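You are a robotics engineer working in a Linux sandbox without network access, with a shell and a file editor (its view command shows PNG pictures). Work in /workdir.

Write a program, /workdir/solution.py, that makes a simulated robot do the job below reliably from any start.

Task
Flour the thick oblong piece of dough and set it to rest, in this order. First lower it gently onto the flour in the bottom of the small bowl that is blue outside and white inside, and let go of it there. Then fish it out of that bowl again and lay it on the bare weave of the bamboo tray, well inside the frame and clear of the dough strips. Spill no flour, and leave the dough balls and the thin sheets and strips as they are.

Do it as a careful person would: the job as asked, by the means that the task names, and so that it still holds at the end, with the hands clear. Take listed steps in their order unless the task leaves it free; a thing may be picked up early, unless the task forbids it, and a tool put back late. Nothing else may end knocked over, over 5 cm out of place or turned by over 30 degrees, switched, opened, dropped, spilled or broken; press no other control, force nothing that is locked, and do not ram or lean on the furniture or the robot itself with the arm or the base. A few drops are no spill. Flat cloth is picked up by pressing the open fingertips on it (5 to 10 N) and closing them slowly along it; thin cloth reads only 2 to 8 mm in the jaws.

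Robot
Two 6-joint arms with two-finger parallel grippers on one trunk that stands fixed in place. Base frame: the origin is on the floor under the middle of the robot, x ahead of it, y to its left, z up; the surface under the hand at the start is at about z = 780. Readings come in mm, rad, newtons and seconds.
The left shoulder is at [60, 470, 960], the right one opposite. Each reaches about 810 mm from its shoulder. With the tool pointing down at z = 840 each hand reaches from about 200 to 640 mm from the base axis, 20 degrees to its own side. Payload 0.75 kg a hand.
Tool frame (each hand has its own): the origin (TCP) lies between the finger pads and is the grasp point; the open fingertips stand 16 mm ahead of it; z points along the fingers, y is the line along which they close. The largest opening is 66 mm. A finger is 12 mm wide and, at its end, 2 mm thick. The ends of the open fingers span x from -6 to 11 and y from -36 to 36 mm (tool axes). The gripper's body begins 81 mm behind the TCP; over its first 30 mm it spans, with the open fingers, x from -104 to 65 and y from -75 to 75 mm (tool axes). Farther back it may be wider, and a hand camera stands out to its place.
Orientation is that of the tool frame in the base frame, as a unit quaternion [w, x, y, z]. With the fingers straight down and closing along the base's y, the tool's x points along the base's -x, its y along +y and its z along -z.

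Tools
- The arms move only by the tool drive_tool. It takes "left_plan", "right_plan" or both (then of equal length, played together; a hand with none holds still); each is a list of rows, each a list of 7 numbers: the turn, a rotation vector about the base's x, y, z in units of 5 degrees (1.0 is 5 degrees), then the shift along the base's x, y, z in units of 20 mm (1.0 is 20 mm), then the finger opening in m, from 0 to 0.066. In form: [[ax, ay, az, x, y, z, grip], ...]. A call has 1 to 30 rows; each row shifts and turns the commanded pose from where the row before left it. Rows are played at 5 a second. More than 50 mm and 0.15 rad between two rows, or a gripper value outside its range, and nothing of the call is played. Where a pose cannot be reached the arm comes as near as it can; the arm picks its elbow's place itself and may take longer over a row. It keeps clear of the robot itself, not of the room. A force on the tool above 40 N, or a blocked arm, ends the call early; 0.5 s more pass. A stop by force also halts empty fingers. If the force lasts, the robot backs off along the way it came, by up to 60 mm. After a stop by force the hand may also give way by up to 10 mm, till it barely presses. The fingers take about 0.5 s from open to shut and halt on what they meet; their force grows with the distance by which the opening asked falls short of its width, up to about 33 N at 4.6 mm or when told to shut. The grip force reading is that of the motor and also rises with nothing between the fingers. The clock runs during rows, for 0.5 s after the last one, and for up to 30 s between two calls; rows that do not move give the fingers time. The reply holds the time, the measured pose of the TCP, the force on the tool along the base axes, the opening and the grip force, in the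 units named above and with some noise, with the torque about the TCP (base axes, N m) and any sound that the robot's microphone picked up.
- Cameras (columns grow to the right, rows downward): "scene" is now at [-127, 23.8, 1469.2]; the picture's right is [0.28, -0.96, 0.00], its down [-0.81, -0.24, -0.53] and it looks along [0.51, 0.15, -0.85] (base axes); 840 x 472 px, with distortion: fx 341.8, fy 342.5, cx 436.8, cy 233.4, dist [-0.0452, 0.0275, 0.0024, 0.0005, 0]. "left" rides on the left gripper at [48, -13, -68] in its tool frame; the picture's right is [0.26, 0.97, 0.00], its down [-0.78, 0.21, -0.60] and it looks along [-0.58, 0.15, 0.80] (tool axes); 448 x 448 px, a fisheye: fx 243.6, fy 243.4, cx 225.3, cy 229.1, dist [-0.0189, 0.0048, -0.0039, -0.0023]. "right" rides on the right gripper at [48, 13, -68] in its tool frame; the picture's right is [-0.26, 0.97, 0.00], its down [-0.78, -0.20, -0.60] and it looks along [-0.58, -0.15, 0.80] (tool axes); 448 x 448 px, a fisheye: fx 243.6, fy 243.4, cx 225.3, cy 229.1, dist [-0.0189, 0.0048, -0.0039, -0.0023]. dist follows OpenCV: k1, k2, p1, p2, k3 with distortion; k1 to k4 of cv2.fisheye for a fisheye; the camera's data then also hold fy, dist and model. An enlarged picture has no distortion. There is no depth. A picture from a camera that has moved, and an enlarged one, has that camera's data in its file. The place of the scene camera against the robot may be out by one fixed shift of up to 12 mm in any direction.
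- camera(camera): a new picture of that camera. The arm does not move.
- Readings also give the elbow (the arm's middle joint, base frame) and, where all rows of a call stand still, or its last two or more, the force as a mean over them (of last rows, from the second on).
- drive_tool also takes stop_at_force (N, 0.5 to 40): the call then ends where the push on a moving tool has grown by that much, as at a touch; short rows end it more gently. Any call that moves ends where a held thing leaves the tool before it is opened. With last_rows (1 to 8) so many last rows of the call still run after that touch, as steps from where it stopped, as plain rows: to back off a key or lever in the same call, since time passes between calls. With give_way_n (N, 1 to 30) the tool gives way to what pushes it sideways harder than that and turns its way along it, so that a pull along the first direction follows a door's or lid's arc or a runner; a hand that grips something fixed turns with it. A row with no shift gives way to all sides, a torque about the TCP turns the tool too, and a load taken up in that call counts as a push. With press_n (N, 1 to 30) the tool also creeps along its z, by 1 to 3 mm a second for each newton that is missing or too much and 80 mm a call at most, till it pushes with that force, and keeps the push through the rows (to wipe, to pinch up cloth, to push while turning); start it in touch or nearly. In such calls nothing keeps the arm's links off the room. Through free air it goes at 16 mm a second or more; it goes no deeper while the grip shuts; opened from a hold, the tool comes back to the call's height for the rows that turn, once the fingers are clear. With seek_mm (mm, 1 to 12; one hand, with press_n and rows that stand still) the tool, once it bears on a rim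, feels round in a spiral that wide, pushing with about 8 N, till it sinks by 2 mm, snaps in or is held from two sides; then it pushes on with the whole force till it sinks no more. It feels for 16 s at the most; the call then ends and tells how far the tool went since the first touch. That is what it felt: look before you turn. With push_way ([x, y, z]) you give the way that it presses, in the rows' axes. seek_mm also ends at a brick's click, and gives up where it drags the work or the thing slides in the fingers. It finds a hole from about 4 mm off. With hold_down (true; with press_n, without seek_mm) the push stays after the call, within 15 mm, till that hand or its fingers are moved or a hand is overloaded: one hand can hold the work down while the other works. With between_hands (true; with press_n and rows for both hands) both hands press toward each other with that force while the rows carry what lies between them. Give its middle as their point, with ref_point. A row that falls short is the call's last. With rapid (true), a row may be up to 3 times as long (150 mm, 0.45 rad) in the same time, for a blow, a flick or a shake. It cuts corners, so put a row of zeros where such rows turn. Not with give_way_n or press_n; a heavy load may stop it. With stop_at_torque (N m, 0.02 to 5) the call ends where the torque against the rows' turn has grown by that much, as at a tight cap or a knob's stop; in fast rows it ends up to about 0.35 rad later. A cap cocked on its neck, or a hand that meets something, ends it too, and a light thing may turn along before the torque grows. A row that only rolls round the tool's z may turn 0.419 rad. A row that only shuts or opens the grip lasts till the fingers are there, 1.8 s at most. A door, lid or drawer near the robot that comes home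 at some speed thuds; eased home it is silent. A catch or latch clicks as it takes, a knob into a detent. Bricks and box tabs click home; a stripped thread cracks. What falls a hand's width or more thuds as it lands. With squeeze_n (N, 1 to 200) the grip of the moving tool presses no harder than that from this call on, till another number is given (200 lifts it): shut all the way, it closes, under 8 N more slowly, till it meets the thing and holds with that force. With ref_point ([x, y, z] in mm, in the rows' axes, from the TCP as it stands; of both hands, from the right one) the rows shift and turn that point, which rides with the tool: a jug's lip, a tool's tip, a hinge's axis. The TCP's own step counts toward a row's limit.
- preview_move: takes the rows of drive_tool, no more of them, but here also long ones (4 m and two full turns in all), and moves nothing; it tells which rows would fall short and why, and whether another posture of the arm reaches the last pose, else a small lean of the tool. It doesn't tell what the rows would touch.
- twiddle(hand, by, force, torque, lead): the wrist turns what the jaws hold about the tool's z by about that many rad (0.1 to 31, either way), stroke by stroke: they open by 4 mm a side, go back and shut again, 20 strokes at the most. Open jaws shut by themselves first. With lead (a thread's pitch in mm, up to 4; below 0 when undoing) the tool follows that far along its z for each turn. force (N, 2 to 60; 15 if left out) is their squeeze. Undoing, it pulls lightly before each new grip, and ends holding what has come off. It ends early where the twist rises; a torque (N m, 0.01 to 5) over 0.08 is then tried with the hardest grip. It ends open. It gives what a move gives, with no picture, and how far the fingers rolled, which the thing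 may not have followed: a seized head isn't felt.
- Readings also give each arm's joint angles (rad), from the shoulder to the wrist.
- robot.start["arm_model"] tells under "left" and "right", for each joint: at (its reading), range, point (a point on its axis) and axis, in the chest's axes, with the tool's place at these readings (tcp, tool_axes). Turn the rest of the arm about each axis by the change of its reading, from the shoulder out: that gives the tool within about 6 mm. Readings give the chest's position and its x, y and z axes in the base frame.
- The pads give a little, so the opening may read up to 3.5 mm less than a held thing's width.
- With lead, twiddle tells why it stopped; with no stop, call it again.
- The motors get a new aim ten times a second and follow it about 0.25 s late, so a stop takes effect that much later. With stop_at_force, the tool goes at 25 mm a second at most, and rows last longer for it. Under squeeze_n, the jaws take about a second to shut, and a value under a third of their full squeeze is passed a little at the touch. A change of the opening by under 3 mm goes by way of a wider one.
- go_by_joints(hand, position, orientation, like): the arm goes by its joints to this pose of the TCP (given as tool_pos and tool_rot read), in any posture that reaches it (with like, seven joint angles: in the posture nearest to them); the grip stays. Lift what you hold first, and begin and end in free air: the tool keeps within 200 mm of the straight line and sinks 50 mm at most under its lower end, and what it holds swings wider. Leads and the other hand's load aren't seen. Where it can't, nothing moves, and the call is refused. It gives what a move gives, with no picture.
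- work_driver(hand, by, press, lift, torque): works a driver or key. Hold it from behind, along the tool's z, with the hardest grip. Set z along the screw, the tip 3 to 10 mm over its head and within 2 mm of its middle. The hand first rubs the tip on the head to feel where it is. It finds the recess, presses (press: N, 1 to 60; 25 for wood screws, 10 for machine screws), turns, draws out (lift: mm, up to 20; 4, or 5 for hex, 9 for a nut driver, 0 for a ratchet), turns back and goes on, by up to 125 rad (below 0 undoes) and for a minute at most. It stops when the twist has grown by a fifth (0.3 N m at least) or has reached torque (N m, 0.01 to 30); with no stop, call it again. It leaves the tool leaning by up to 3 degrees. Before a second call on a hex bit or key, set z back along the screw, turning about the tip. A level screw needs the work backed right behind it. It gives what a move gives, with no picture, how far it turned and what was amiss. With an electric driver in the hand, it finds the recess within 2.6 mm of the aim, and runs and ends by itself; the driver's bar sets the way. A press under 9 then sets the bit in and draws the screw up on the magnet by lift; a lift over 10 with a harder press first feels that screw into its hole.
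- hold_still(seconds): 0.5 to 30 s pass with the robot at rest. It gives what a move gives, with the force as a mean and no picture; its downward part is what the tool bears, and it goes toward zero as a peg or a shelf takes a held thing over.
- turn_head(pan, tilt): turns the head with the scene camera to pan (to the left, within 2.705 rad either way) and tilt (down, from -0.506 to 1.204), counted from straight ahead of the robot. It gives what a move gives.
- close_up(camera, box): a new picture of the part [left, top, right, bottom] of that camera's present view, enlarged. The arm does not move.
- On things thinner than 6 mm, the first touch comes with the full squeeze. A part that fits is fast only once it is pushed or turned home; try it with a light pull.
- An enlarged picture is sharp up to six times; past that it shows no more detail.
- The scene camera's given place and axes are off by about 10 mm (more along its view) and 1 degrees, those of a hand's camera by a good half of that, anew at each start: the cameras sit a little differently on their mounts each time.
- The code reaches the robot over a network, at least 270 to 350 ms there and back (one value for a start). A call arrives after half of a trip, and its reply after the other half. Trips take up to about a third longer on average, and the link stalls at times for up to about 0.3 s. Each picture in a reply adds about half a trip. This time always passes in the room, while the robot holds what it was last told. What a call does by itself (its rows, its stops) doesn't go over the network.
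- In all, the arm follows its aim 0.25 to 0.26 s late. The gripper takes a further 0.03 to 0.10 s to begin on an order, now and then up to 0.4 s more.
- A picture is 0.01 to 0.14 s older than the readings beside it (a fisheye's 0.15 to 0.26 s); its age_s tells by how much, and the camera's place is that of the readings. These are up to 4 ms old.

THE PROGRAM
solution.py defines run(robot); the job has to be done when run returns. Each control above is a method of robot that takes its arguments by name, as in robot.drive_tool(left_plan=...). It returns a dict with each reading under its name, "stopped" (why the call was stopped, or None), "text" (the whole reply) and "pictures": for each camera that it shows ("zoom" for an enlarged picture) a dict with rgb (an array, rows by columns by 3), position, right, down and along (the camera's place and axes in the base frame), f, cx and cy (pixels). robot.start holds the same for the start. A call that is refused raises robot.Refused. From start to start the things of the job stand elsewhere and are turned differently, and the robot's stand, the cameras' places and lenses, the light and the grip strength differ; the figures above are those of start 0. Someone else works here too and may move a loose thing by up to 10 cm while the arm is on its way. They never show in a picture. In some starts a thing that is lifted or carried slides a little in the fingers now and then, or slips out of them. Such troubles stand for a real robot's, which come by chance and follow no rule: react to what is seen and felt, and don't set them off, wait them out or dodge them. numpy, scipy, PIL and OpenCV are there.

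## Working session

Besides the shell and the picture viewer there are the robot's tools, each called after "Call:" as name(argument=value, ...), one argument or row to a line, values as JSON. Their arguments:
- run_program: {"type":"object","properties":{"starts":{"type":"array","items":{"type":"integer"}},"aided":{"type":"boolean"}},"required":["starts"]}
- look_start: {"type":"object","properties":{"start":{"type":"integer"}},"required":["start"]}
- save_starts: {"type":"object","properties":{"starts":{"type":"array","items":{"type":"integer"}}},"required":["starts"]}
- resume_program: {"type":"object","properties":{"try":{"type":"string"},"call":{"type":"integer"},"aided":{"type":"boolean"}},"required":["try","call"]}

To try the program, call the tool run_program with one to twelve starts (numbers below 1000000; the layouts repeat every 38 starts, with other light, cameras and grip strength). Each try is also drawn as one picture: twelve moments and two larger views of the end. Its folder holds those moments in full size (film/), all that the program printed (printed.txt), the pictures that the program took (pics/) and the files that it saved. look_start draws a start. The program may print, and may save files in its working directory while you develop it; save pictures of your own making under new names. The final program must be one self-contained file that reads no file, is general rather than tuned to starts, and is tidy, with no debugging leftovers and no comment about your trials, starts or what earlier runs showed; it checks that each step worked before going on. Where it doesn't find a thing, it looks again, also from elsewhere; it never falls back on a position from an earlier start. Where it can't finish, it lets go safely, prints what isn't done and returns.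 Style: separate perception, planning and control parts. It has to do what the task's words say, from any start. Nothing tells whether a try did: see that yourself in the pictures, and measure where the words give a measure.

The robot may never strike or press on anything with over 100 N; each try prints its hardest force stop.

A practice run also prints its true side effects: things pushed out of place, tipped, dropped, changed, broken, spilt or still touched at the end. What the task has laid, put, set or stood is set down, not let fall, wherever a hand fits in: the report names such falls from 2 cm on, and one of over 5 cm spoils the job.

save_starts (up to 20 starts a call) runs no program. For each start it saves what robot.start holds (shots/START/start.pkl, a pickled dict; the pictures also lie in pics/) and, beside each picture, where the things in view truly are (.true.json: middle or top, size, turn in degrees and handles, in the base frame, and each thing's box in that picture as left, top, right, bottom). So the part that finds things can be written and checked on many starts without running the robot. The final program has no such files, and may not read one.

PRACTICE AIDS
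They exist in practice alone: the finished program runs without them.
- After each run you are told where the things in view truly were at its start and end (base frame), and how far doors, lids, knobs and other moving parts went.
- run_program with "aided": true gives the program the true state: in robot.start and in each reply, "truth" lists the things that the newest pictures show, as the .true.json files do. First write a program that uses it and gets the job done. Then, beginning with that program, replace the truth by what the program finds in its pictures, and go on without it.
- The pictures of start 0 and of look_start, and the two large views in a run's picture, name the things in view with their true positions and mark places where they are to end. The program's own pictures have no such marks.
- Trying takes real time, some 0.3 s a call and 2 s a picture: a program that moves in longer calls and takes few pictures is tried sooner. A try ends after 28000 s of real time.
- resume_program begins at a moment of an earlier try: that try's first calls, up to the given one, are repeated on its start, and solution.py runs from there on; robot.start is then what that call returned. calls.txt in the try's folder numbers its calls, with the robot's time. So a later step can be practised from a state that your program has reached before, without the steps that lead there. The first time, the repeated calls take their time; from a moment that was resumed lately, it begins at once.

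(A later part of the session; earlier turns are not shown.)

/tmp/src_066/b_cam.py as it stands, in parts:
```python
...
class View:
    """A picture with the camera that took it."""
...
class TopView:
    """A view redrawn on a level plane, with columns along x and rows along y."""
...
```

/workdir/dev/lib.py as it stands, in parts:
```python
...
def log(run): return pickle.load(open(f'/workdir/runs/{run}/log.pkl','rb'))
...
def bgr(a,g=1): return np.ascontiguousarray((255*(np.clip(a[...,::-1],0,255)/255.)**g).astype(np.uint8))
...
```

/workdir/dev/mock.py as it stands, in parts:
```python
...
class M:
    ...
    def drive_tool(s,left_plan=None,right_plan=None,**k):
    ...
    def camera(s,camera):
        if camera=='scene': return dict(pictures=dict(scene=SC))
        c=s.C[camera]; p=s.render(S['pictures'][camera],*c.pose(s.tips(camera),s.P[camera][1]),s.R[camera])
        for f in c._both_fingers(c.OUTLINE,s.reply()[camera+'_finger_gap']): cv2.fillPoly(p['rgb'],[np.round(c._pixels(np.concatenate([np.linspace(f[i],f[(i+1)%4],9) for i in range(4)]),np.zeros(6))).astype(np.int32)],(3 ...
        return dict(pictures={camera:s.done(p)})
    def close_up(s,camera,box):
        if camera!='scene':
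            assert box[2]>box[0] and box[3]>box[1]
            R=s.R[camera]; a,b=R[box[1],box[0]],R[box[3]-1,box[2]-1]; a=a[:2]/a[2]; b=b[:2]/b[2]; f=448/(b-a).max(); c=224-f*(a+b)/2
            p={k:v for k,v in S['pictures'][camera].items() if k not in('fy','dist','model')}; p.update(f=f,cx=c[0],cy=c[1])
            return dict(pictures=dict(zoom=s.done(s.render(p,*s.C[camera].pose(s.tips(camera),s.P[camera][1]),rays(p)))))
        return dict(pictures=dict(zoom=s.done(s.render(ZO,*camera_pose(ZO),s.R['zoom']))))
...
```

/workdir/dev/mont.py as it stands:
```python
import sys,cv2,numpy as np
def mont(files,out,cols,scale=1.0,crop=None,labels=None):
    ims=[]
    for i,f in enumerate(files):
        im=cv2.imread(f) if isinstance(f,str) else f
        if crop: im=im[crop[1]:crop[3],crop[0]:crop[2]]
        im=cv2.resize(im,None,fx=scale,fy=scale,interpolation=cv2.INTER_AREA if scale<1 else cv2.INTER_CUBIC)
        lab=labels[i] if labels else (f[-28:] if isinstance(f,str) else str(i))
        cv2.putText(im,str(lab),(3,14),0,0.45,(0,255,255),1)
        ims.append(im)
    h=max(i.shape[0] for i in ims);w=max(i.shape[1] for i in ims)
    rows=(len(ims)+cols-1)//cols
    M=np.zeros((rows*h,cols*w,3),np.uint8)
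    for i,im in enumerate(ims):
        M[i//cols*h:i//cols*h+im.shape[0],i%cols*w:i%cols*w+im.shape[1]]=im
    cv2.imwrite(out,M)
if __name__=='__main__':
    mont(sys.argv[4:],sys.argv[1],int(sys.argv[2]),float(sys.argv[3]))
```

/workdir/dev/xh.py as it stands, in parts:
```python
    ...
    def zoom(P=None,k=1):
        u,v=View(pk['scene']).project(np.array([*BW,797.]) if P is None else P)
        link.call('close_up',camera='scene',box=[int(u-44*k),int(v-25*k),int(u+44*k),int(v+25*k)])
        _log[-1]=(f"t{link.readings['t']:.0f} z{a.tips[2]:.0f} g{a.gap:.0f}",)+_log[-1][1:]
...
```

```bash
cd /workdir; grep -v '^$' runs/075_start234/printed.txt | grep -v "pic \[" | cut -c1-170 | sed -n '45,140p'
```

```text
[44] t83 sink [4.] [323.6 -49.4 787.7] F [4. 3. 6.] gap 12.6 1.4
[45] t84 sink [3.7] [323.  -48.8 784.4] F [1. 3. 6.] gap 12.6 1.6
[46] t88 let_go [66.] [323.  -49.9 784.3] F [-6. -8. -0.] gap 66.1 0.0
[47] t92 r [326.  -46.6 872.3] err [ 3.   3.2 -1.7] rot [ 0.1 -0.2  0.2] hd -94 lean 0 F [-0. -2. -9.] gap 66.1 0.0
[48] t93 r [326.4 -46.  908. ] err [0.4 0.6 0. ] rot [0. 0. 0.] hd -94 lean 0 F [-0. -1. -9.] gap 66.1 0.0
[49] t97 r [ 301.7 -557.1 1049.5] err [1.6 2.8 9.5] rot [-1.2 -0.3 -0.1] hd 180 lean 1 F [-10.   5.  -8.] gap 66.1 0.0
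    site_at Site(place=array([321.9, -41.4]), z=780.0, in_bowl=False)
    plan_grasp [323.3 -39.5] yaw 88 w 34.0 mid [321.9 -41.4] area 4022
    site_at Site(place=array([333.9, 163.4]), z=803.0, in_bowl=True)
[51] t101 l [320.6 219.1 929. ] err [-2.4 -1.6 -4. ] rot [ 0.6 -0.1  0.1] hd 132 lean 1 F [-10.   9.  -2.] gap 44.0 0.1
[53] t104 l [279.2 183.7 890.7] err [-2.4  2.6 -2.3] rot [ 0.3 -0.1 -0.1] hd 131 lean 0 F [-2.  4.  0.] gap 22.1 0.0
[55] t109 l [296.1 201.  875.7] err [-0.6  2.5 -0.3] rot [ 0.3  0.4 -0.1] hd 131 lean 0 F [-2.  2.  2.] gap 65.9 0.0
[57] t113 l [318.8 177.5 874.8] err [ 2.6 -0.8  2.8] rot [-0.1 -0.6  0.1] hd 131 lean 1 F [-9. 10. -1.] gap 36.1 0.1
    fit_hand_error [-0.8 -0.5  2. ] 1.5 bowl [331.9 156.5] misfit 0.45 mount [-1.4 -7.1 -4.7 -0.8 -1.  -0.6]
    fit_hand_error [-0.8 -0.5  1.9] 1.5 bowl [331.9 156.4] misfit 0.45 mount [-1.4 -7.1 -4.7 -0.8 -1.  -0.6]
    fit_hand_error [-0.8 -0.5  1.9] 1.5 bowl [331.9 156.4] misfit 0.45 mount [-1.4 -7.1 -4.7 -0.8 -1.  -0.6]
[59] t120 l [319.7 175.9 897.5] err [ 1.  -1.6  3.5] rot [-0.4 -0.3  0. ] hd 133 lean 2 F [ 0.  1. -8.] gap 36.1 0.2
[60] t121 l [319.2 176.3 907.1] err [-0.5  0.4 -0.9] rot [0. 0. 0.] hd 133 lean 2 F [-1.  1. -9.] gap 36.1 0.1
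[61] t124 l [ 300.4  557.3 1039.6] err [ 0.3 -2.8 -0.4] rot [ 0.1  0.4 -0.6] hd 179 lean 0 F [-8. -2. -7.] gap 36.1 0.0
    site_at Site(place=array([319.9, -48.4]), z=780.0, in_bowl=False)
    plan_grasp [321.2 -46.4] yaw 88 w 34.0 mid [319.9 -48.4] area 4034
    site_at Site(place=array([331.9, 156.4]), z=803.0, in_bowl=True)
[63] t130 l [318.5 -46.4 894.4] err [-1.4  2.  -9.6] rot [-3.5 -2.2  0.5] hd 88 lean 4 F [-12.  24.  -2.] gap 65.9 0.0
    plan_grasp [325.6 -53. ] yaw 86 w 27.2 mid [324.3 -56.9] area 3743
[65] t132 l [326.3 -53.9 874. ] err [ 0.7 -0.9  0. ] rot [-3.1 -1.9  0.2] hd 86 lean 5 F [-13.  24.  -2.] gap 65.9 0.0
    plan_grasp [325.1 -52.4] yaw 86 w 26.9 mid [324.1 -56.4] area 3676
[67] t135 l [323.9 -47.6 824.6] err [-1.2  4.8 -5.4] rot [-0.2 -0.4 -0.5] hd 85 lean 1 F [-8. 17.  2.] gap 65.9 0.0
    plan_grasp [324.5 -52.6] yaw 84 w 26.7 mid [323.5 -56.5] area 3692
[69] t137 l [323.5 -51.7 810.6] err [-1.   0.9  0.6] rot [-0.7 -0.1  0.2] hd 84 lean 2 F [-7. 16.  2.] gap 65.9 0.1
    plan_grasp [324.6 -53. ] yaw 84 w 26.9 mid [323.5 -56.9] area 3678
[71] t140 l [325.7 -54.7 796.6] err [ 1.1 -1.7  1.6] rot [-0.9 -0.1 -0.5] hd 84 lean 2 F [ 4. -7.  4.] gap 40.3 0.1
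[72] t141 sink [4.] [326.  -55.  793.7] F [ 3. -5.  4.] gap 40.3 0.1
[73] t142 sink [4.] [326.3 -55.2 790.5] F [ 3. -6.  5.] gap 40.3 0.1
[74] t143 sink [4.] [326.2 -55.2 786.1] F [ 3. -5.  5.] gap 40.3 0.0
[75] t144 sink [2.1] [326.  -54.5 782.6] F [ 3. -6.  4.] gap 40.3 0.1
[77] t149 grip [11.] [325.9 -52.7 778.7] F [-4.  8.  2.] gap 7.3 4.3
[78] t151 l [326.3 -54.4 821.3] err [ 0.4 -1.6 -0.7] rot [-0.6 -0.4 -0.2] hd 84 lean 2 F [-1.  2. -9.] gap 7.1 3.0
[79] t153 l [326.6 -56.4 874.7] err [ 0.3 -2.1  0.7] rot [-2.7 -1.4  0. ] hd 84 lean 5 F [-1.  2. -8.] gap 7.0 2.8
    yaw_for 130
    detour [319.9 -48.4]
[80] t155 l [323.4 -54.3 896.1] err [ 3.4 -5.9 22.1] rot [-3.1 -4.2  0.1] hd 117 lean 5 F [-9. 18. -6.] gap 7.0 2.6
[81] t158 l [327.6 154.5 872.9] err [-4.3 -1.9 -1.1] rot [ 0.1 -0.7 -0.4] hd 130 lean 1 F [ 10. -14.  -2.] gap 7.0 2.9
    see_bowl [332.9 156.2]
[83] t159 l [333.5 157.8 868.5] err [ 0.6  1.6 -1.5] rot [0.3 0.3 0.2] hd 130 lean 0 F [-10.  12.  -1.] gap 7.0 3.2
    see_bowl [332.4 156.3]
[85] t161 l [332.5 157.6 856.7] err [ 0.1  1.3 -1.3] rot [ 0.4  0.3 -0.2] hd 130 lean 0 F [ 2. -2.  5.] gap 7.0 3.2
    see_bowl [332.4 156.3]
[87] t163 l [332.5 156.3 833.8] err [0.2 0.  0.8] rot [ 0.1 -0.2 -0.2] hd 130 lean 0 F [ 3. -2.  5.] gap 7.0 3.0
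[88] t164 l [331.7 156.2 815.5] err [-0.7 -0.  -0.5] rot [-0. -0. -0.] hd 130 lean 0 F [ 0. -2.  6.] gap 7.0 2.9
[89] t166 sink [4.] [331.5 155.9 811.5] F [ 1. -3.  5.] gap 7.0 2.6
[90] t167 sink [4.] [331.8 155.8 807.2] F [ 2. -2.  5.] gap 7.0 3.1
[91] t168 sink [4.] [331.2 156.3 803.1] F [ 0. -2.  6.] gap 7.0 3.1
[92] t170 let_go [38.] [330.8 157.  801. ] F [-0. -0.  3.] gap 37.8 0.0
[93] t173 l [333.9 153.2 879.1] err [ 3.1 -3.8  5.1] rot [-0.2 -0.4 -0.1] hd 130 lean 0 F [ 0.  1. -9.] gap 37.8 0.1
[94] t174 l [334.8 152.  907.7] err [ 0.9 -1.2 -0.3] rot [-0.   0.   0.2] hd 130 lean 0 F [-0.  2. -8.] gap 37.8 0.0
[95] t178 l [ 299.6  557.7 1042. ] err [-0.5 -2.4  2. ] rot [ 0.3 -0.1 -0.7] hd 179 lean 0 F [-9. -3. -7.] gap 37.8 0.0
    site_at Site(place=array([332.3, 156.3]), z=803.0, in_bowl=True)
    plan_grasp [330.  153.4] yaw -51 w 34.8 mid [331.5 152.2] area 3558
    tray_site Site(place=array([659.7, 460.6]), z=789.0, in_bowl=False)
[97] t182 l [661.  460.6 913.7] err [  1.3   0.  -10.3] rot [ 0.3 -6.2  0.8] hd 180 lean 11 F [-0.  1.  4.] gap 65.9 0.2
    find_spot [ 6. 12.]
[99] t186 l [330.9 160.6 909.8] err [-1.4  4.3  5.8] rot [-0.6  0.6  0.1] hd 129 lean 1 F [-9. 12. -3.] gap 37.6 0.1
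    plan_grasp [330.4 154.5] yaw -49 w 24.8 mid [331.5 153.7] area 3323
[102] t189 l [329.9 156.8 874.4] err [-0.5  2.3  0.4] rot [ 0.5 -0.  -0.4] hd 131 lean 0 F [ 2. -2.  5.] gap 37.6 0.1
    plan_grasp [328.6 152.8] yaw -43 w 26.7 mid [331.5 155.3] area 3131
[105] t192 l [328.4 152.3 839.5] err [-0.2 -0.5 -0.5] rot [ 0.1 -0.1  0.2] hd 137 lean 0 F [ 2. -2.  6.] gap 41.1 0.1
[106] t194 l [327.1 153.1 818.3] err [-1.6  0.3  0.3] rot [-0.2 -0.   0.2] hd 137 lean 0 F [ 1. -4.  6.] gap 41.1 0.1
[107] t195 sink [4.] [327.2 153.1 814.3] F [ 1. -3.  6.] gap 41.1 0.1
[108] t196 sink [4.] [327.1 153.5 809.9] F [ 2. -3.  5.] gap 41.1 0.0
[109] t197 sink [4.] [326.4 154.2 806.4] F [ 2. -3.  6.] gap 41.1 0.0
[110] t198 sink [3.4] [326.4 154.3 802.8] F [ 3. -3.  6.] gap 41.1 0.0
[115] t205 grip_by_steps [] [325.3 155.5 799.8] F [-2.  1.  3.] gap 6.4 1.2
[116] t208 l [329.2 150.1 849.2] err [ 3.9 -5.4  4.2] rot [-0.5 -0.5 -0.1] hd 137 lean 1 F [ -0.   1. -10.] gap 6.4 1.3
[117] t209 l [328.9 149.2 874.9] err [-0.3 -0.9  0.9] rot [ 0.   0.  -0.1] hd 137 lean 1 F [  0.   0. -10.] gap 6.4 0.9
    yaw_for 0
    detour [377.3 336.3]
[118] t212 l [373.7 331.6 877.2] err [-3.6 -4.7  3.2] rot [-0.2 -0.6 -0.1] hd 157 lean 1 F [11. -6. -1.] gap 6.4 1.1
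[119] t215 l [666.4 473.5 860.8] err [  0.8   0.9 -13.2] rot [-0.3 -2.   0. ] hd -180 lean 8 F [-28.  -0.  -3.] gap 6.4 1.4
    lies_as_before True
[121] t217 l [663.7 474.7 811.5] err [-2.   2.1 -1.5] rot [0.5 0.  0.1] hd -180 lean 7 F [ 6. -0.  5.] gap 6.4 1.2
[122] t218 sink [4.] [662.4 474.6 805.9] F [8. 1. 6.] gap 6.4 1.3
[123] t220 sink [4.] [662.5 474.4 803.5] F [-2.  1.  4.] gap 6.4 1.4
[124] t221 sink [4.] [663.4 473.9 800.3] F [4. 0. 4.] gap 6.4 1.2
[125] t222 sink [3.3] [664.3 474.  798.6] F [6. 0. 6.] gap 6.4 1.4
[126] t223 sink [1.6] [664.  473.7 797.1] F [ 9. -0.  6.] gap 6.4 1.7
[127] t227 let_go [66.] [662.  476.7 792.7] F [-13.   1.   4.] gap 65.9 0.1
[128] t230 l [662.3 474.9 872.1] err [ 0.3 -1.7 -1.9] rot [ 0.1 -1.5 -0.6] hd 180 lean 8 F [33.  1. -1.] gap 66.0 0.0
[129] t232 l [661.4 474.7 904.7] err [-0.9 -0.3 -3.3] rot [ 0.1 -2.   0.1] hd 180 lean 10 F [17.  0. -3.] gap 66.0 0.1
[130] t234 l [ 302.2  558.  1059.7] err [ 2.1 -2.1 19.7] rot [ 0.3 -2.  -0.6] hd 179 lean 2 F [10.  3.  6.] gap 66.0 0.0
    site_at Site(place=array([674.7, 465.1]), z=789.0, in_bowl=False)
    plan_grasp [668.7 467. ] yaw 0 w 30.0 mid [674.7 465.1] area 4404
Done: the floured dough rests on the tray's bare weave.
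```

```bash
cd /workdir/dev; cat flour.py; cat jx.py; ls; sed -n '100,150p' ../runs/075_start234/calls.txt | cut -c1-100; ls ../runs/075_start234/film
```

```text
from lib import *
import re
ims=[];lab=[]
for a in sys.argv[1:]:
  for d in sorted(glob.glob(f'/workdir/runs/{a}*')):
    r=d.split('/')[-1]; L=log(r); Z=pics(L,'zoom')
    col=[]
    for i,p in (Z[0],Z[-1]):
        v=View(p); b=find_bowl(v,TABLE_FRONT,(300.,500.)); t=TopView(v,b,42,790,.6).rgb; col.append(bgr(t/np.percentile(t,99)*255,2.2))
    ims.append(np.vstack(col)); lab.append(r.replace('_start','s'))
    out=[]
    for l in open(d+'/printed.txt'):
        m=re.search(r'(grip|let_go) \[[^]]*\] \[([^]]*)\] F \[([^]]*)\]',l)
        if m:
            p=np.array(m[2].split(),float)
            if np.linalg.norm(p[:2]-b)<40: out.append(f'{m[1][0]}{p[2]:.0f}')
    print(r[9:],*out,end='; ')
mont(ims,'/tmp/m.png',12,.8,labels=lab);print('ok')
import sys
open('/workdir/solution.py','w').write('''
def run(robot):
    side=%r
    def show(t,r): print(t,r[side+'_tool_pos'][2],r[side+'_finger_gap'],r[side+'_finger_force'],'t',r['t'],(r['stopped'] or '')[:30])
    def j(gs,sq=None,dz=0):
        k={} if sq is None else dict(squeeze_n=sq)
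        r=robot.drive_tool(**{side+'_plan':[[0,0,0,0,0,dz/20/len(gs),g/1000] for g in gs]},**k); show(f'j{gs[-1]}',r); return r[side+'_finger_force']
    def h(s=1): show('h',robot.hold_still(seconds=s))
    %s
'''%(sys.argv[1],sys.argv[2]))
aim.py
allp.py
arm0.py
bp.py
build.sh
cams.py
e1.py
e2.py
e3.py
e4.py
ed.py
fc.py
fin.py
flour.py
fr.py
geo.py
gf.py
gp.py
gq.py
hz.py
jx.py
kin.py
lg.sh
lib.py
list.py
mkf.py
mkpairs.py
mkrep.py
mkx.py
mky.py
mock.py
mont.py
mt.py
o1.py
probe.py
rep.sh
rp.py
sh.py
sl.sh
sq.py
t1.py
t10.py
t11.py
t12.py
t13.py
t14.py
t15.py
t16.py
t17.py
t18.py
t19.py
t2.py
t20.py
t21.py
t3.py
t4.py
t5.py
t6.py
t7.py
t8.py
t9.py
t_.py
tops.py
wrap.py
x1.py
x10.py
x11.py
x12.py
x13.py
x2.py
x3.py
x4.py
x5.py
x6.py
x7.py
x8.py
x9.py
x_base.py
xh.py
y_base.py
zf.py
zs.py
100 186.8 s camera
101 187.3 s close_up
102 189.1 s drive_tool
103 189.4 s camera
104 189.9 s close_up
105 191.9 s drive_tool
106 193.7 s drive_tool
107 194.9 s drive_tool
108 196.1 s drive_tool
109 197.3 s drive_tool
110 198.3 s drive_tool
111 200.6 s drive_tool
112 201.6 s drive_tool
113 202.6 s drive_tool
114 204.3 s drive_tool
115 205.3 s drive_tool
116 207.7 s drive_tool
117 209.1 s drive_tool
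118 211.6 s drive_tool
119 215.0 s drive_tool
120 215.3 s close_up
121 217.3 s drive_tool
122 218.5 s drive_tool
123 219.7 s drive_tool
124 220.9 s drive_tool
125 221.9 s drive_tool
126 222.9 s drive_tool
127 227.0 s drive_tool
128 230.1 s drive_tool
129 231.7 s drive_tool
130 234.5 s drive_tool
131 234.8 s close_up
00_0s.png
01_14s.png
02_35s.png
03_52s.png
04_69s.png
05_88s.png
06_105s.png
07_130s.png
08_158s.png
09_187s.png
10_209s.png
11_235s.png
```

```bash
cd /workdir/dev; python -c "
from lib import *
L=log('075_start234')
ims=[];lab=[]
for i,(n,k,r) in enumerate(L):
    if i>=84:
        for c,p in r.get('pictures',{}).items():
            im=bgr(p['rgb'])
            if p['position'][2]>1300:
                t=TopView(View(p),[332,156],130,790,0.6); im=bgr(t.rgb.transpose(1,0,2)[::-1,::-1],0.7)
            ims.append(cv2.resize(im,(448,448)));lab.append(i)
mont(ims,'/tmp/m.png',4,labels=lab)
"
```

```text
(no output)
```

View /tmp/m.png

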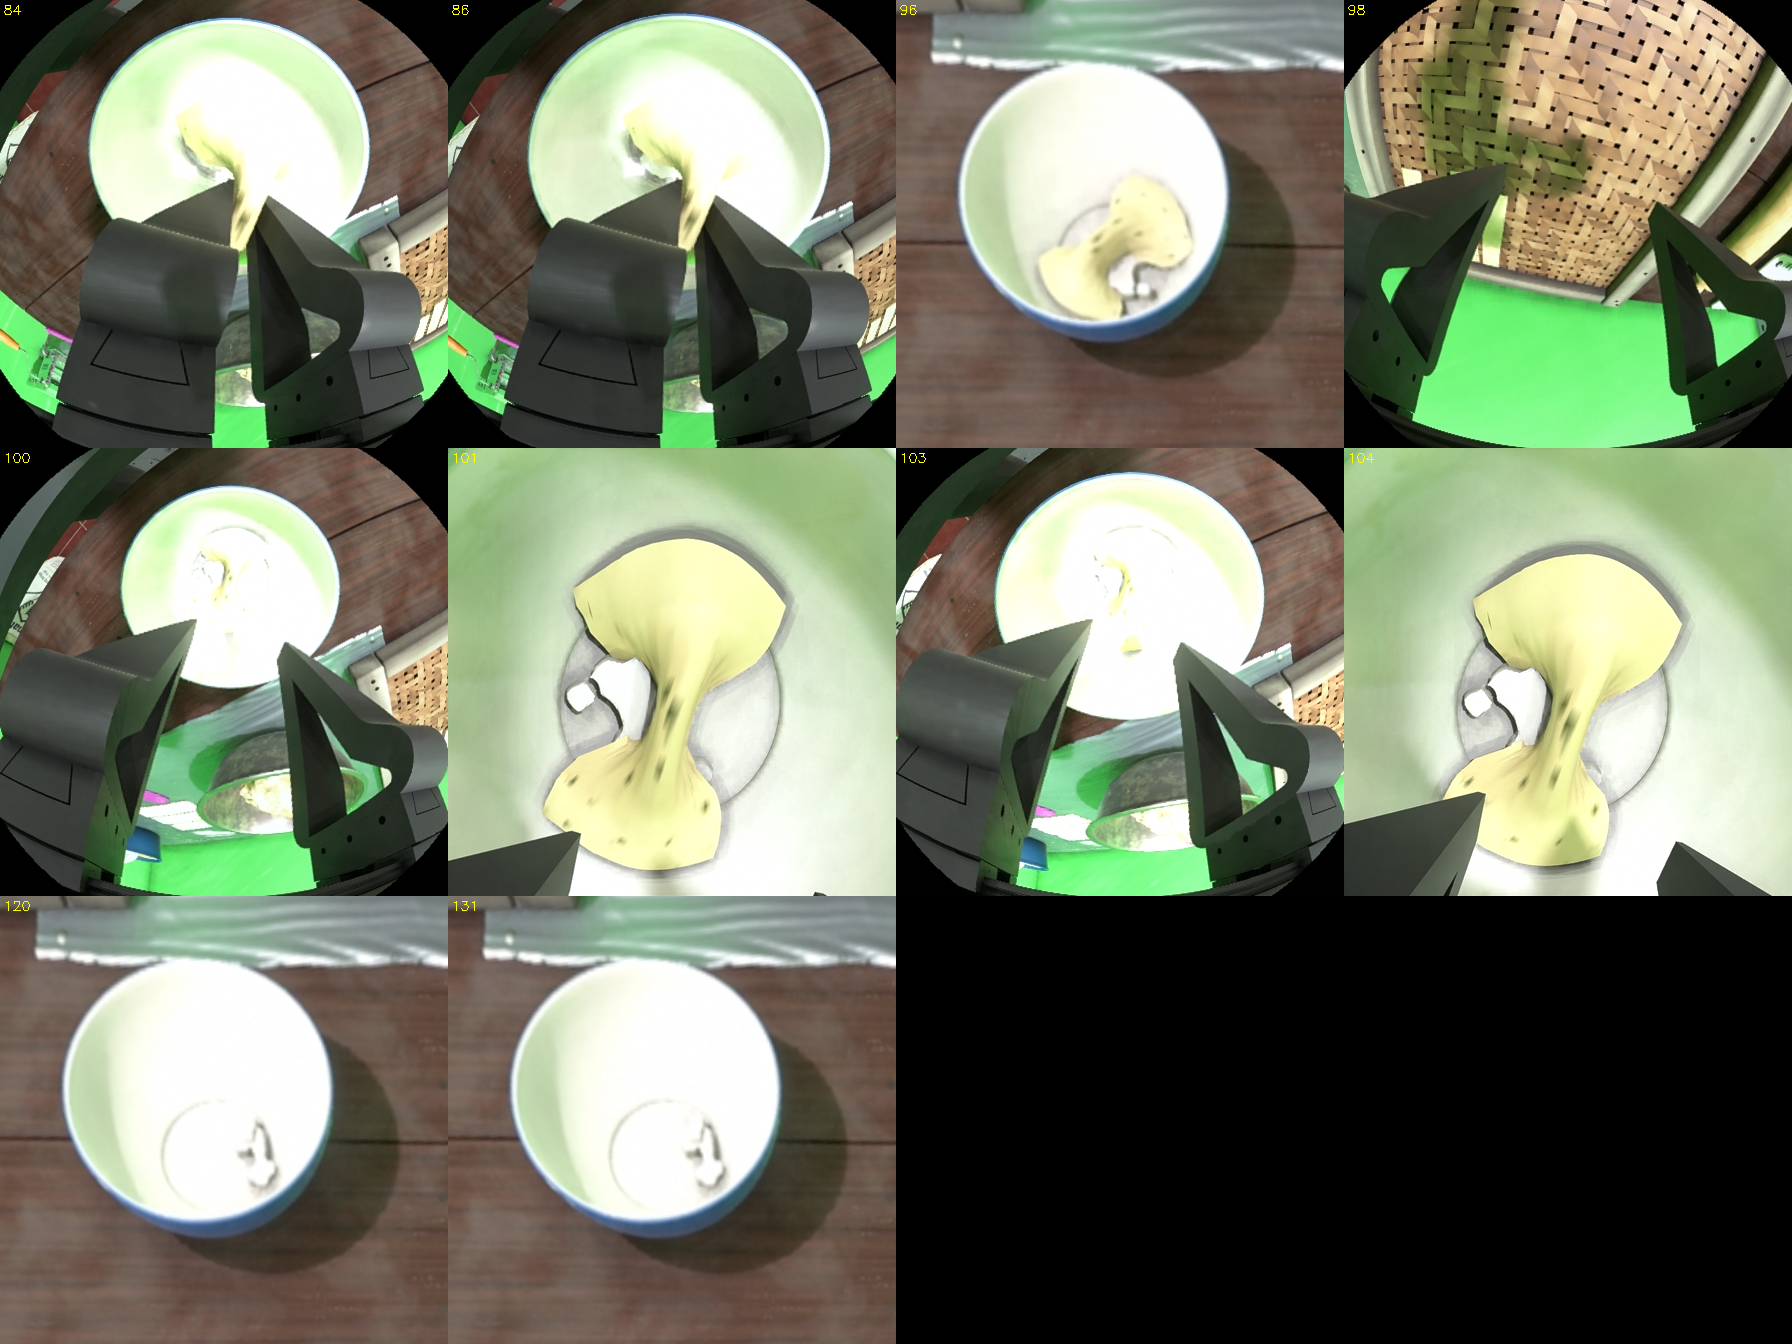

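```bash
cd /workdir; python dev/jx.py left 'h()'; python - <<'E'
import sys; sys.path.insert(0,'dev')
from lib import *
L=log('075_start234')
for i in list(range(86,94))+list(range(106,118)):
    n,k,r=L[i]
    if 'left_tool_pos' in r: print(i,n,np.round(np.array(k['left_plan'])[:,6]*1000,1),k.get('squeeze_n'),r['left_tool_pos'],r['left_finger_gap'],r['left_finger_force'])
E
```

```text
87 drive_tool [7. 7. 7.] None [332.4, 156.0, 848.3] 7.0 3.0
88 drive_tool [7. 7. 7. 7.] None [331.6, 156.0, 830.0] 7.0 2.9
89 drive_tool [7. 7.] None [331.4, 155.7, 826.0] 7.0 2.6
90 drive_tool [7. 7.] None [331.7, 155.6, 821.7] 7.0 3.1
91 drive_tool [7. 7.] None [331.2, 156.1, 817.6] 7.0 3.1
92 drive_tool [10.9 14.8 18.6 22.5 26.4 30.2 34.1 38. ] 200.0 [330.8, 156.8, 815.5] 37.8 0.0
93 drive_tool [38. 38. 38. 38. 38. 38. 38. 38. 38. 38.] None [333.8, 153.1, 893.6] 37.8 0.1
106 drive_tool [40.7 40.7 40.7 40.7 40.7] None [327.0, 152.9, 832.8] 41.1 0.1
107 drive_tool [40.7 40.7] None [327.1, 152.9, 828.8] 41.1 0.1
108 drive_tool [40.7 40.7] None [327.0, 153.3, 824.4] 41.1 0.0
109 drive_tool [40.7 40.7] None [326.3, 154.0, 820.9] 41.1 0.0
110 drive_tool [40.7] None [326.3, 154.1, 817.3] 41.1 0.0
111 drive_tool [36.7 32.8 28.9 25.  21.  17.1] 200.0 [325.4, 155.0, 814.8] 16.9 0.2
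112 drive_tool [13.5] 200.0 [325.6, 155.2, 814.7] 13.9 0.2
113 drive_tool [9.9] 200.0 [325.7, 155.3, 814.6] 9.9 0.9
114 drive_tool [6.3] 200.0 [325.3, 155.1, 814.4] 6.4 1.8
115 drive_tool [6.3] None [325.3, 155.2, 814.3] 6.4 1.2
116 drive_tool [6.3 6.3 6.3 6.3 6.3 6.3 6.3] None [329.0, 150.0, 863.7] 6.4 1.3
117 drive_tool [6.3 6.3 6.3] None [328.7, 149.1, 889.4] 6.4 0.9
```

Call:
resume_program(
  try="075_start234",
  call=110,
)

```text
start 234: the program ran to its end; ended at 200 s after 1 calls; force stops 0; side effects: none; picture: runs/076_start234/film.png
truly, at the start (base frame, mm): flattened dough piece middle [427.0, -215.0, 784.0]; cereal bowl middle [328.0, 155.0, 814.0], turned 115.0 degrees; bamboo tray middle [730.0, 422.0, 796.0], turned -90.0 degrees; floury dough bowl middle [608.0, 58.0, 827.0], turned -90.0 degrees; dough lump middle [616.0, 74.0, 827.0]; purple spatula middle [522.0, -296.0, 784.0], turned -151.0 degrees
truly, at the end (base frame, mm): flattened dough piece middle [328.0, 154.0, 802.0]; cereal bowl middle [328.0, 155.0, 814.0], turned 115.0 degrees; bamboo tray middle [730.0, 422.0, 796.0], turned -90.0 degrees; pasta machine crank middle [503.0, -495.0, 871.0], turned to -0.0 degrees (shut 0.0, open 360.0); floury dough bowl middle [608.0, 58.0, 827.0], turned -90.0 degrees; dough lump middle [616.0, 74.0, 827.0]; left wide noodle roller middle [563.0, -600.0, 887.0], turned to 0.0 degrees (shut 0.0, open 360.0); right wide noodle roller middle [562.0, -617.0, 887.0], turned to 0.0 degrees (shut 0.0, open 360.0); plain roller middle [566.0, -548.0, 880.0], turned to -0.0 degrees (shut 0.0, open 360.0); left fine noodle roller middle [561.0, -635.0, 887.0], turned to 0.0 degrees (shut 0.0, open 360.0); right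 fine noodle roller middle [560.0, -652.0, 887.0], turned to 0.0 degrees (shut 0.0, open 360.0); thickness dial middle [668.0, -536.0, 880.0], turned to 45.0 degrees (shut 0.0, open 270.0)
truly, parts that move: pasta machine crank turns from 0 (shut) to 360 (open) degrees: -0 at the start, -0 to -0 on the way, -0 at the end; right wide noodle roller turns from 0 (shut) to 360 (open) degrees: 0 at the start, 0 to 0 on the way, 0 at the end; plain roller turns from 0 (shut) to 360 (open) degrees: -0 at the start, -0 to -0 on the way, -0 at the end; right fine noodle roller turns from 0 (shut) to 360 (open) degrees: 0 at the start, 0 to 0 on the way, 0 at the end; thickness dial turns from 0 (shut) to 270 (open) degrees: 45 at the start, 45 to 45 on the way, 45 at the end; left wide noodle roller turns from 0 (shut) to 360 (open) degrees: 0 at the start, 0 to 0 on the way, 0 at the end; left fine noodle roller turns from 0 (shut) to 360 (open) degrees: 0 at the start, 0 to 0 on the way, 0 at the end
h 816.5 40.9 0.1 t 200.1
```

Call:
resume_program(
  try="075_start234",
  call=115,
)

```text
start 234: the program ran to its end; ended at 207 s after 1 calls; force stops 0; side effects: dough piece is still touched; something was spilt; picture: runs/077_start234/film.png
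truly, at the start (base frame, mm): flattened dough piece middle [427.0, -215.0, 784.0]; cereal bowl middle [328.0, 155.0, 814.0], turned 115.0 degrees; bamboo tray middle [730.0, 422.0, 796.0], turned -90.0 degrees; floury dough bowl middle [608.0, 58.0, 827.0], turned -90.0 degrees; dough lump middle [616.0, 74.0, 827.0]; purple spatula middle [522.0, -296.0, 784.0], turned -151.0 degrees
truly, at the end (base frame, mm): flattened dough piece middle [324.0, 151.0, 802.0]; cereal bowl middle [328.0, 155.0, 814.0], turned 115.0 degrees; bamboo tray middle [730.0, 422.0, 796.0], turned -90.0 degrees; pasta machine crank middle [503.0, -495.0, 871.0], turned to -0.0 degrees (shut 0.0, open 360.0); floury dough bowl middle [608.0, 58.0, 827.0], turned -90.0 degrees; dough lump middle [616.0, 74.0, 827.0]; left wide noodle roller middle [563.0, -600.0, 887.0], turned to 0.0 degrees (shut 0.0, open 360.0); right wide noodle roller middle [562.0, -617.0, 887.0], turned to 0.0 degrees (shut 0.0, open 360.0); plain roller middle [566.0, -548.0, 880.0], turned to -0.0 degrees (shut 0.0, open 360.0); left fine noodle roller middle [561.0, -635.0, 887.0], turned to 0.0 degrees (shut 0.0, open 360.0); right fine noodle roller middle [560.0, -652.0, 887.0], turned to 0.0 degrees (shut 0.0, open 360.0); thickness dial middle [668.0, -536.0, 880.0], turned to 45.0 degrees (shut 0.0, open 270.0)
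truly, parts that move: pasta machine crank turns from 0 (shut) to 360 (open) degrees: -0 at the start, -0 to -0 on the way, -0 at the end; left wide noodle roller turns from 0 (shut) to 360 (open) degrees: 0 at the start, 0 to 0 on the way, 0 at the end; right wide noodle roller turns from 0 (shut) to 360 (open) degrees: 0 at the start, 0 to 0 on the way, 0 at the end; plain roller turns from 0 (shut) to 360 (open) degrees: -0 at the start, -0 to -0 on the way, -0 at the end; left fine noodle roller turns from 0 (shut) to 360 (open) degrees: 0 at the start, 0 to 0 on the way, 0 at the end; right fine noodle roller turns from 0 (shut) to 360 (open) degrees: 0 at the start, 0 to 0 on the way, 0 at the end; thickness dial turns from 0 (shut) to 270 (open) degrees: 45 at the start, 45 to 45 on the way, 45 at the end
h 813.9 6.7 1.1 t 207.3
```

```bash
cd /workdir; cat > solution.py <<'E'
def run(robot):
    side='left'
    def j(gs,sq=None,dz=0):
        k={} if sq is None else dict(squeeze_n=sq)
        r=robot.drive_tool(**{side+'_plan':[[0,0,0,0,0,dz/20/len(gs),g/1000] for g in gs]},**k); print(gs[-1],r['left_tool_pos'],r['left_finger_gap'],r['left_finger_force'])
    def p():
        robot.close_up(camera='left',box=[100,40,380,320]); 
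    p(); robot.camera(camera='scene')
E
```

```text
(no output)
```

Call:
resume_program(
  try="075_start234",
  call=111,
)

```text
start 234: the program ran to its end; ended at 202 s after 2 calls; force stops 0; side effects: dough piece is still touched; picture: runs/078_start234/film.png
truly, at the start (base frame, mm): flattened dough piece middle [427.0, -215.0, 784.0]; cereal bowl middle [328.0, 155.0, 814.0], turned 115.0 degrees; bamboo tray middle [730.0, 422.0, 796.0], turned -90.0 degrees; floury dough bowl middle [608.0, 58.0, 827.0], turned -90.0 degrees; dough lump middle [616.0, 74.0, 827.0]; purple spatula middle [522.0, -296.0, 784.0], turned -151.0 degrees
truly, at the end (base frame, mm): flattened dough piece middle [326.0, 152.0, 801.0]; cereal bowl middle [328.0, 155.0, 814.0], turned 115.0 degrees; bamboo tray middle [730.0, 422.0, 796.0], turned -90.0 degrees; pasta machine crank middle [503.0, -495.0, 871.0], turned to -0.0 degrees (shut 0.0, open 360.0); floury dough bowl middle [608.0, 58.0, 827.0], turned -90.0 degrees; dough lump middle [616.0, 74.0, 827.0]; left wide noodle roller middle [563.0, -600.0, 887.0], turned to 0.0 degrees (shut 0.0, open 360.0); right wide noodle roller middle [562.0, -617.0, 887.0], turned to 0.0 degrees (shut 0.0, open 360.0); plain roller middle [566.0, -548.0, 880.0], turned to -0.0 degrees (shut 0.0, open 360.0); left fine noodle roller middle [561.0, -635.0, 887.0], turned to 0.0 degrees (shut 0.0, open 360.0); right fine noodle roller middle [560.0, -652.0, 887.0], turned to 0.0 degrees (shut 0.0, open 360.0); thickness dial middle [668.0, -536.0, 880.0], turned to 45.0 degrees (shut 0.0, open 270.0)
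truly, parts that move: pasta machine crank turns from 0 (shut) to 360 (open) degrees: -0 at the start, -0 to -0 on the way, -0 at the end; left wide noodle roller turns from 0 (shut) to 360 (open) degrees: 0 at the start, 0 to 0 on the way, 0 at the end; right wide noodle roller turns from 0 (shut) to 360 (open) degrees: 0 at the start, 0 to 0 on the way, 0 at the end; plain roller turns from 0 (shut) to 360 (open) degrees: -0 at the start, -0 to -0 on the way, -0 at the end; left fine noodle roller turns from 0 (shut) to 360 (open) degrees: 0 at the start, 0 to 0 on the way, 0 at the end; right fine noodle roller turns from 0 (shut) to 360 (open) degrees: 0 at the start, 0 to 0 on the way, 0 at the end; thickness dial turns from 0 (shut) to 270 (open) degrees: 45 at the start, 45 to 45 on the way, 45 at the end
```

Call:
resume_program(
  try="075_start234",
  call=113,
)

```text
start 234: the program ran to its end; ended at 204 s after 2 calls; force stops 0; side effects: dough piece is still touched; something was spilt; picture: runs/079_start234/film.png
truly, at the start (base frame, mm): flattened dough piece middle [427.0, -215.0, 784.0]; cereal bowl middle [328.0, 155.0, 814.0], turned 115.0 degrees; bamboo tray middle [730.0, 422.0, 796.0], turned -90.0 degrees; floury dough bowl middle [608.0, 58.0, 827.0], turned -90.0 degrees; dough lump middle [616.0, 74.0, 827.0]; purple spatula middle [522.0, -296.0, 784.0], turned -151.0 degrees
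truly, at the end (base frame, mm): flattened dough piece middle [325.0, 152.0, 801.0]; cereal bowl middle [328.0, 155.0, 814.0], turned 115.0 degrees; bamboo tray middle [730.0, 422.0, 796.0], turned -90.0 degrees; pasta machine crank middle [503.0, -495.0, 871.0], turned to -0.0 degrees (shut 0.0, open 360.0); floury dough bowl middle [608.0, 58.0, 827.0], turned -90.0 degrees; dough lump middle [616.0, 74.0, 827.0]; left wide noodle roller middle [563.0, -600.0, 887.0], turned to 0.0 degrees (shut 0.0, open 360.0); right wide noodle roller middle [562.0, -617.0, 887.0], turned to 0.0 degrees (shut 0.0, open 360.0); plain roller middle [566.0, -548.0, 880.0], turned to -0.0 degrees (shut 0.0, open 360.0); left fine noodle roller middle [561.0, -635.0, 887.0], turned to 0.0 degrees (shut 0.0, open 360.0); right fine noodle roller middle [560.0, -652.0, 887.0], turned to 0.0 degrees (shut 0.0, open 360.0); thickness dial middle [668.0, -536.0, 880.0], turned to 45.0 degrees (shut 0.0, open 270.0)
truly, parts that move: pasta machine crank turns from 0 (shut) to 360 (open) degrees: -0 at the start, -0 to -0 on the way, -0 at the end; left wide noodle roller turns from 0 (shut) to 360 (open) degrees: 0 at the start, 0 to 0 on the way, 0 at the end; right wide noodle roller turns from 0 (shut) to 360 (open) degrees: 0 at the start, 0 to 0 on the way, 0 at the end; plain roller turns from 0 (shut) to 360 (open) degrees: -0 at the start, -0 to -0 on the way, -0 at the end; left fine noodle roller turns from 0 (shut) to 360 (open) degrees: 0 at the start, 0 to 0 on the way, 0 at the end; right fine noodle roller turns from 0 (shut) to 360 (open) degrees: 0 at the start, 0 to 0 on the way, 0 at the end; thickness dial turns from 0 (shut) to 270 (open) degrees: 45 at the start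, 45 to 45 on the way, 45 at the end
```

```bash
cd /workdir; ls runs/078_start234/pics runs/079_start234/pics; python dev/mont.py /tmp/m.png 2 1.4 $(ls runs/078_start234/pics/*zoom.png | tail -1) $(ls runs/079_start234/pics/*zoom.png | tail -1)
```

```text
runs/078_start234/pics:
139_zoom.json
139_zoom.png
140_scene.json
140_scene.png

runs/079_start234/pics:
141_zoom.json
141_zoom.png
142_scene.json
142_scene.png
```

View /tmp/m.png

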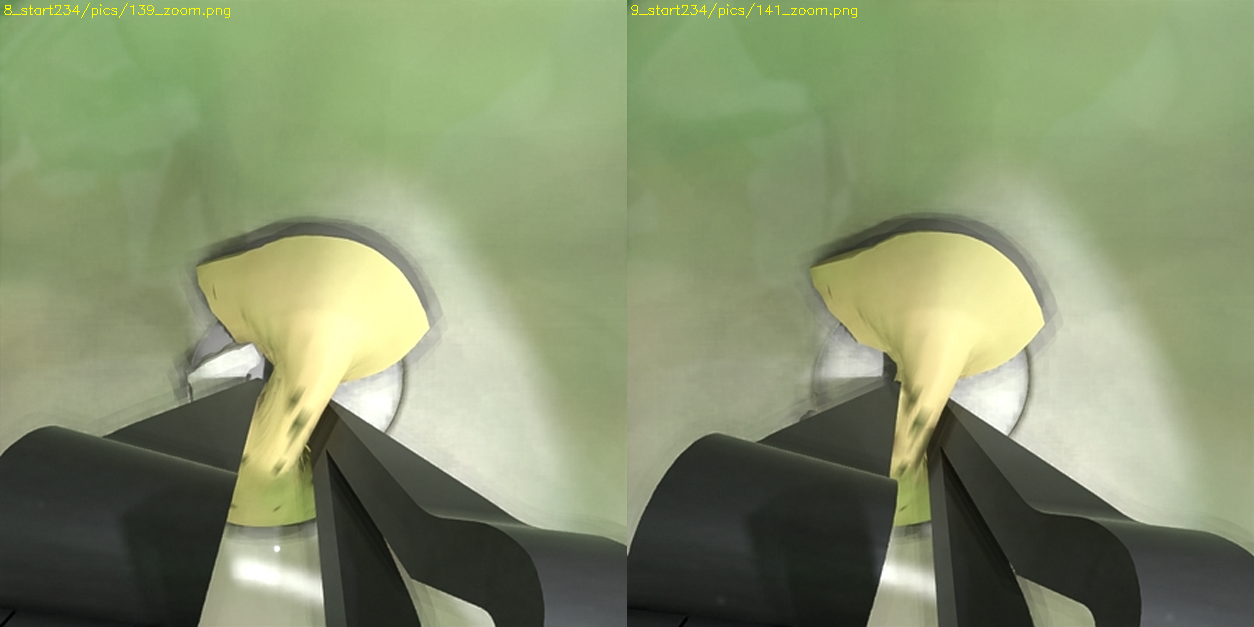

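```bash
cd /workdir/dev; sed -i 's/(grip|let_go)/(grip_by_steps|grip|let_go)/' flour.py; python flour.py 061 064 075
```

```text
77 l797 g810; 78 l803 g808; 80 l798 g809; 81 l800 g814; 84 l802 g813; 85 l797 g804; 88 l800 g808; 89 l801 g802; 90 l802 g811 l838 g806; 91 l801 g806; 92 l800 g813; 93 l802 g808; 104 l802 g800; 105 l798 g804; 106 l800 g808; 107 l799 g810; 108 l802 g813; 110 l797 g806; 111 l801 g809; 112 l803 g809; 114 l803 g811; 117 l799 g811; 129 l800 g806; 133 l800 g810; 218 l800 g796; 223 l802 g798; 228 l803 g800; 234 l801 g800; 236 l802 g799; 242 l802 g800; 247 l801 g798; 252 l800 g800; 253 l801 g799; 254; 261 l802 g799; 265 l800 g799; ok
```

View /tmp/m.png

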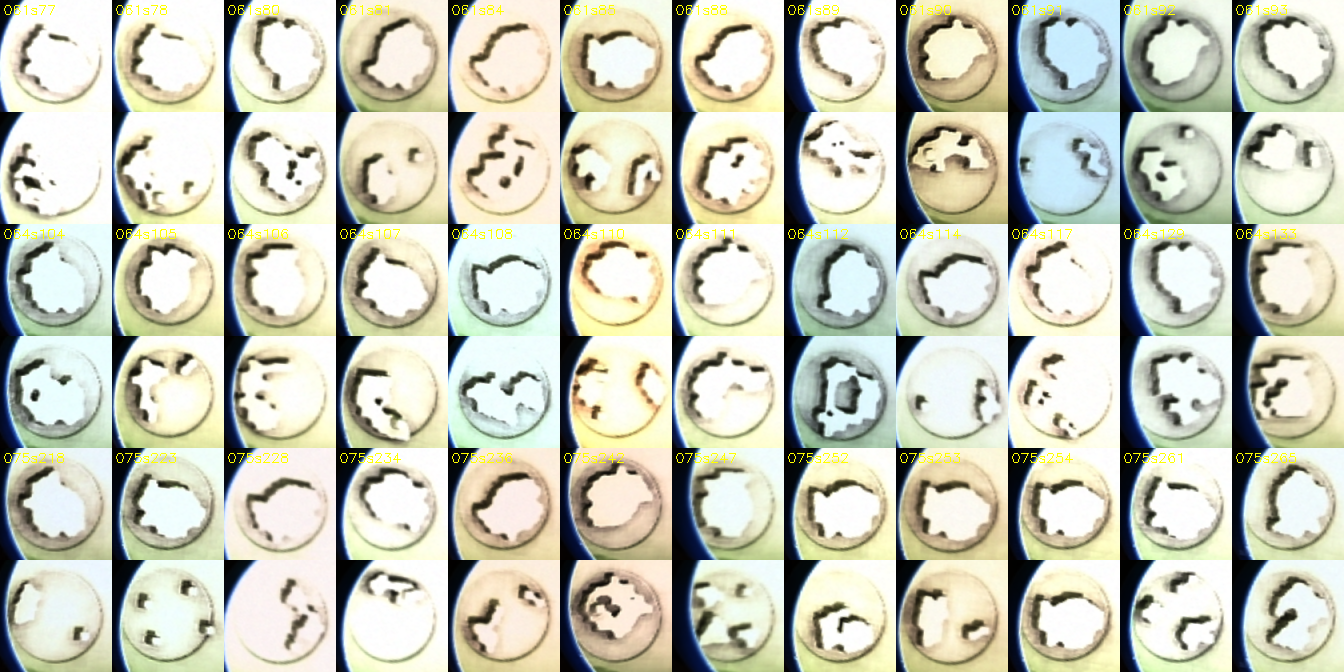

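```bash
cd /workdir/dev; cat > pre.py <<'E'
from lib import *
ims=[];lab=[]
for a in sys.argv[1:]:
  for d in sorted(glob.glob(f'/workdir/runs/{a}*')):
    P=[p for p in sorted(glob.glob(d+'/pics/*zoom.png')) if json.load(open(p[:-4]+'.json'))['position'][2]<1300]
    if len(P)>1: ims.append(P[1]); lab.append(d[-12:])
mont(ims,'/tmp/m.png',4,.9,labels=lab)
E
python pre.py 075
```

```text
(no output)
```

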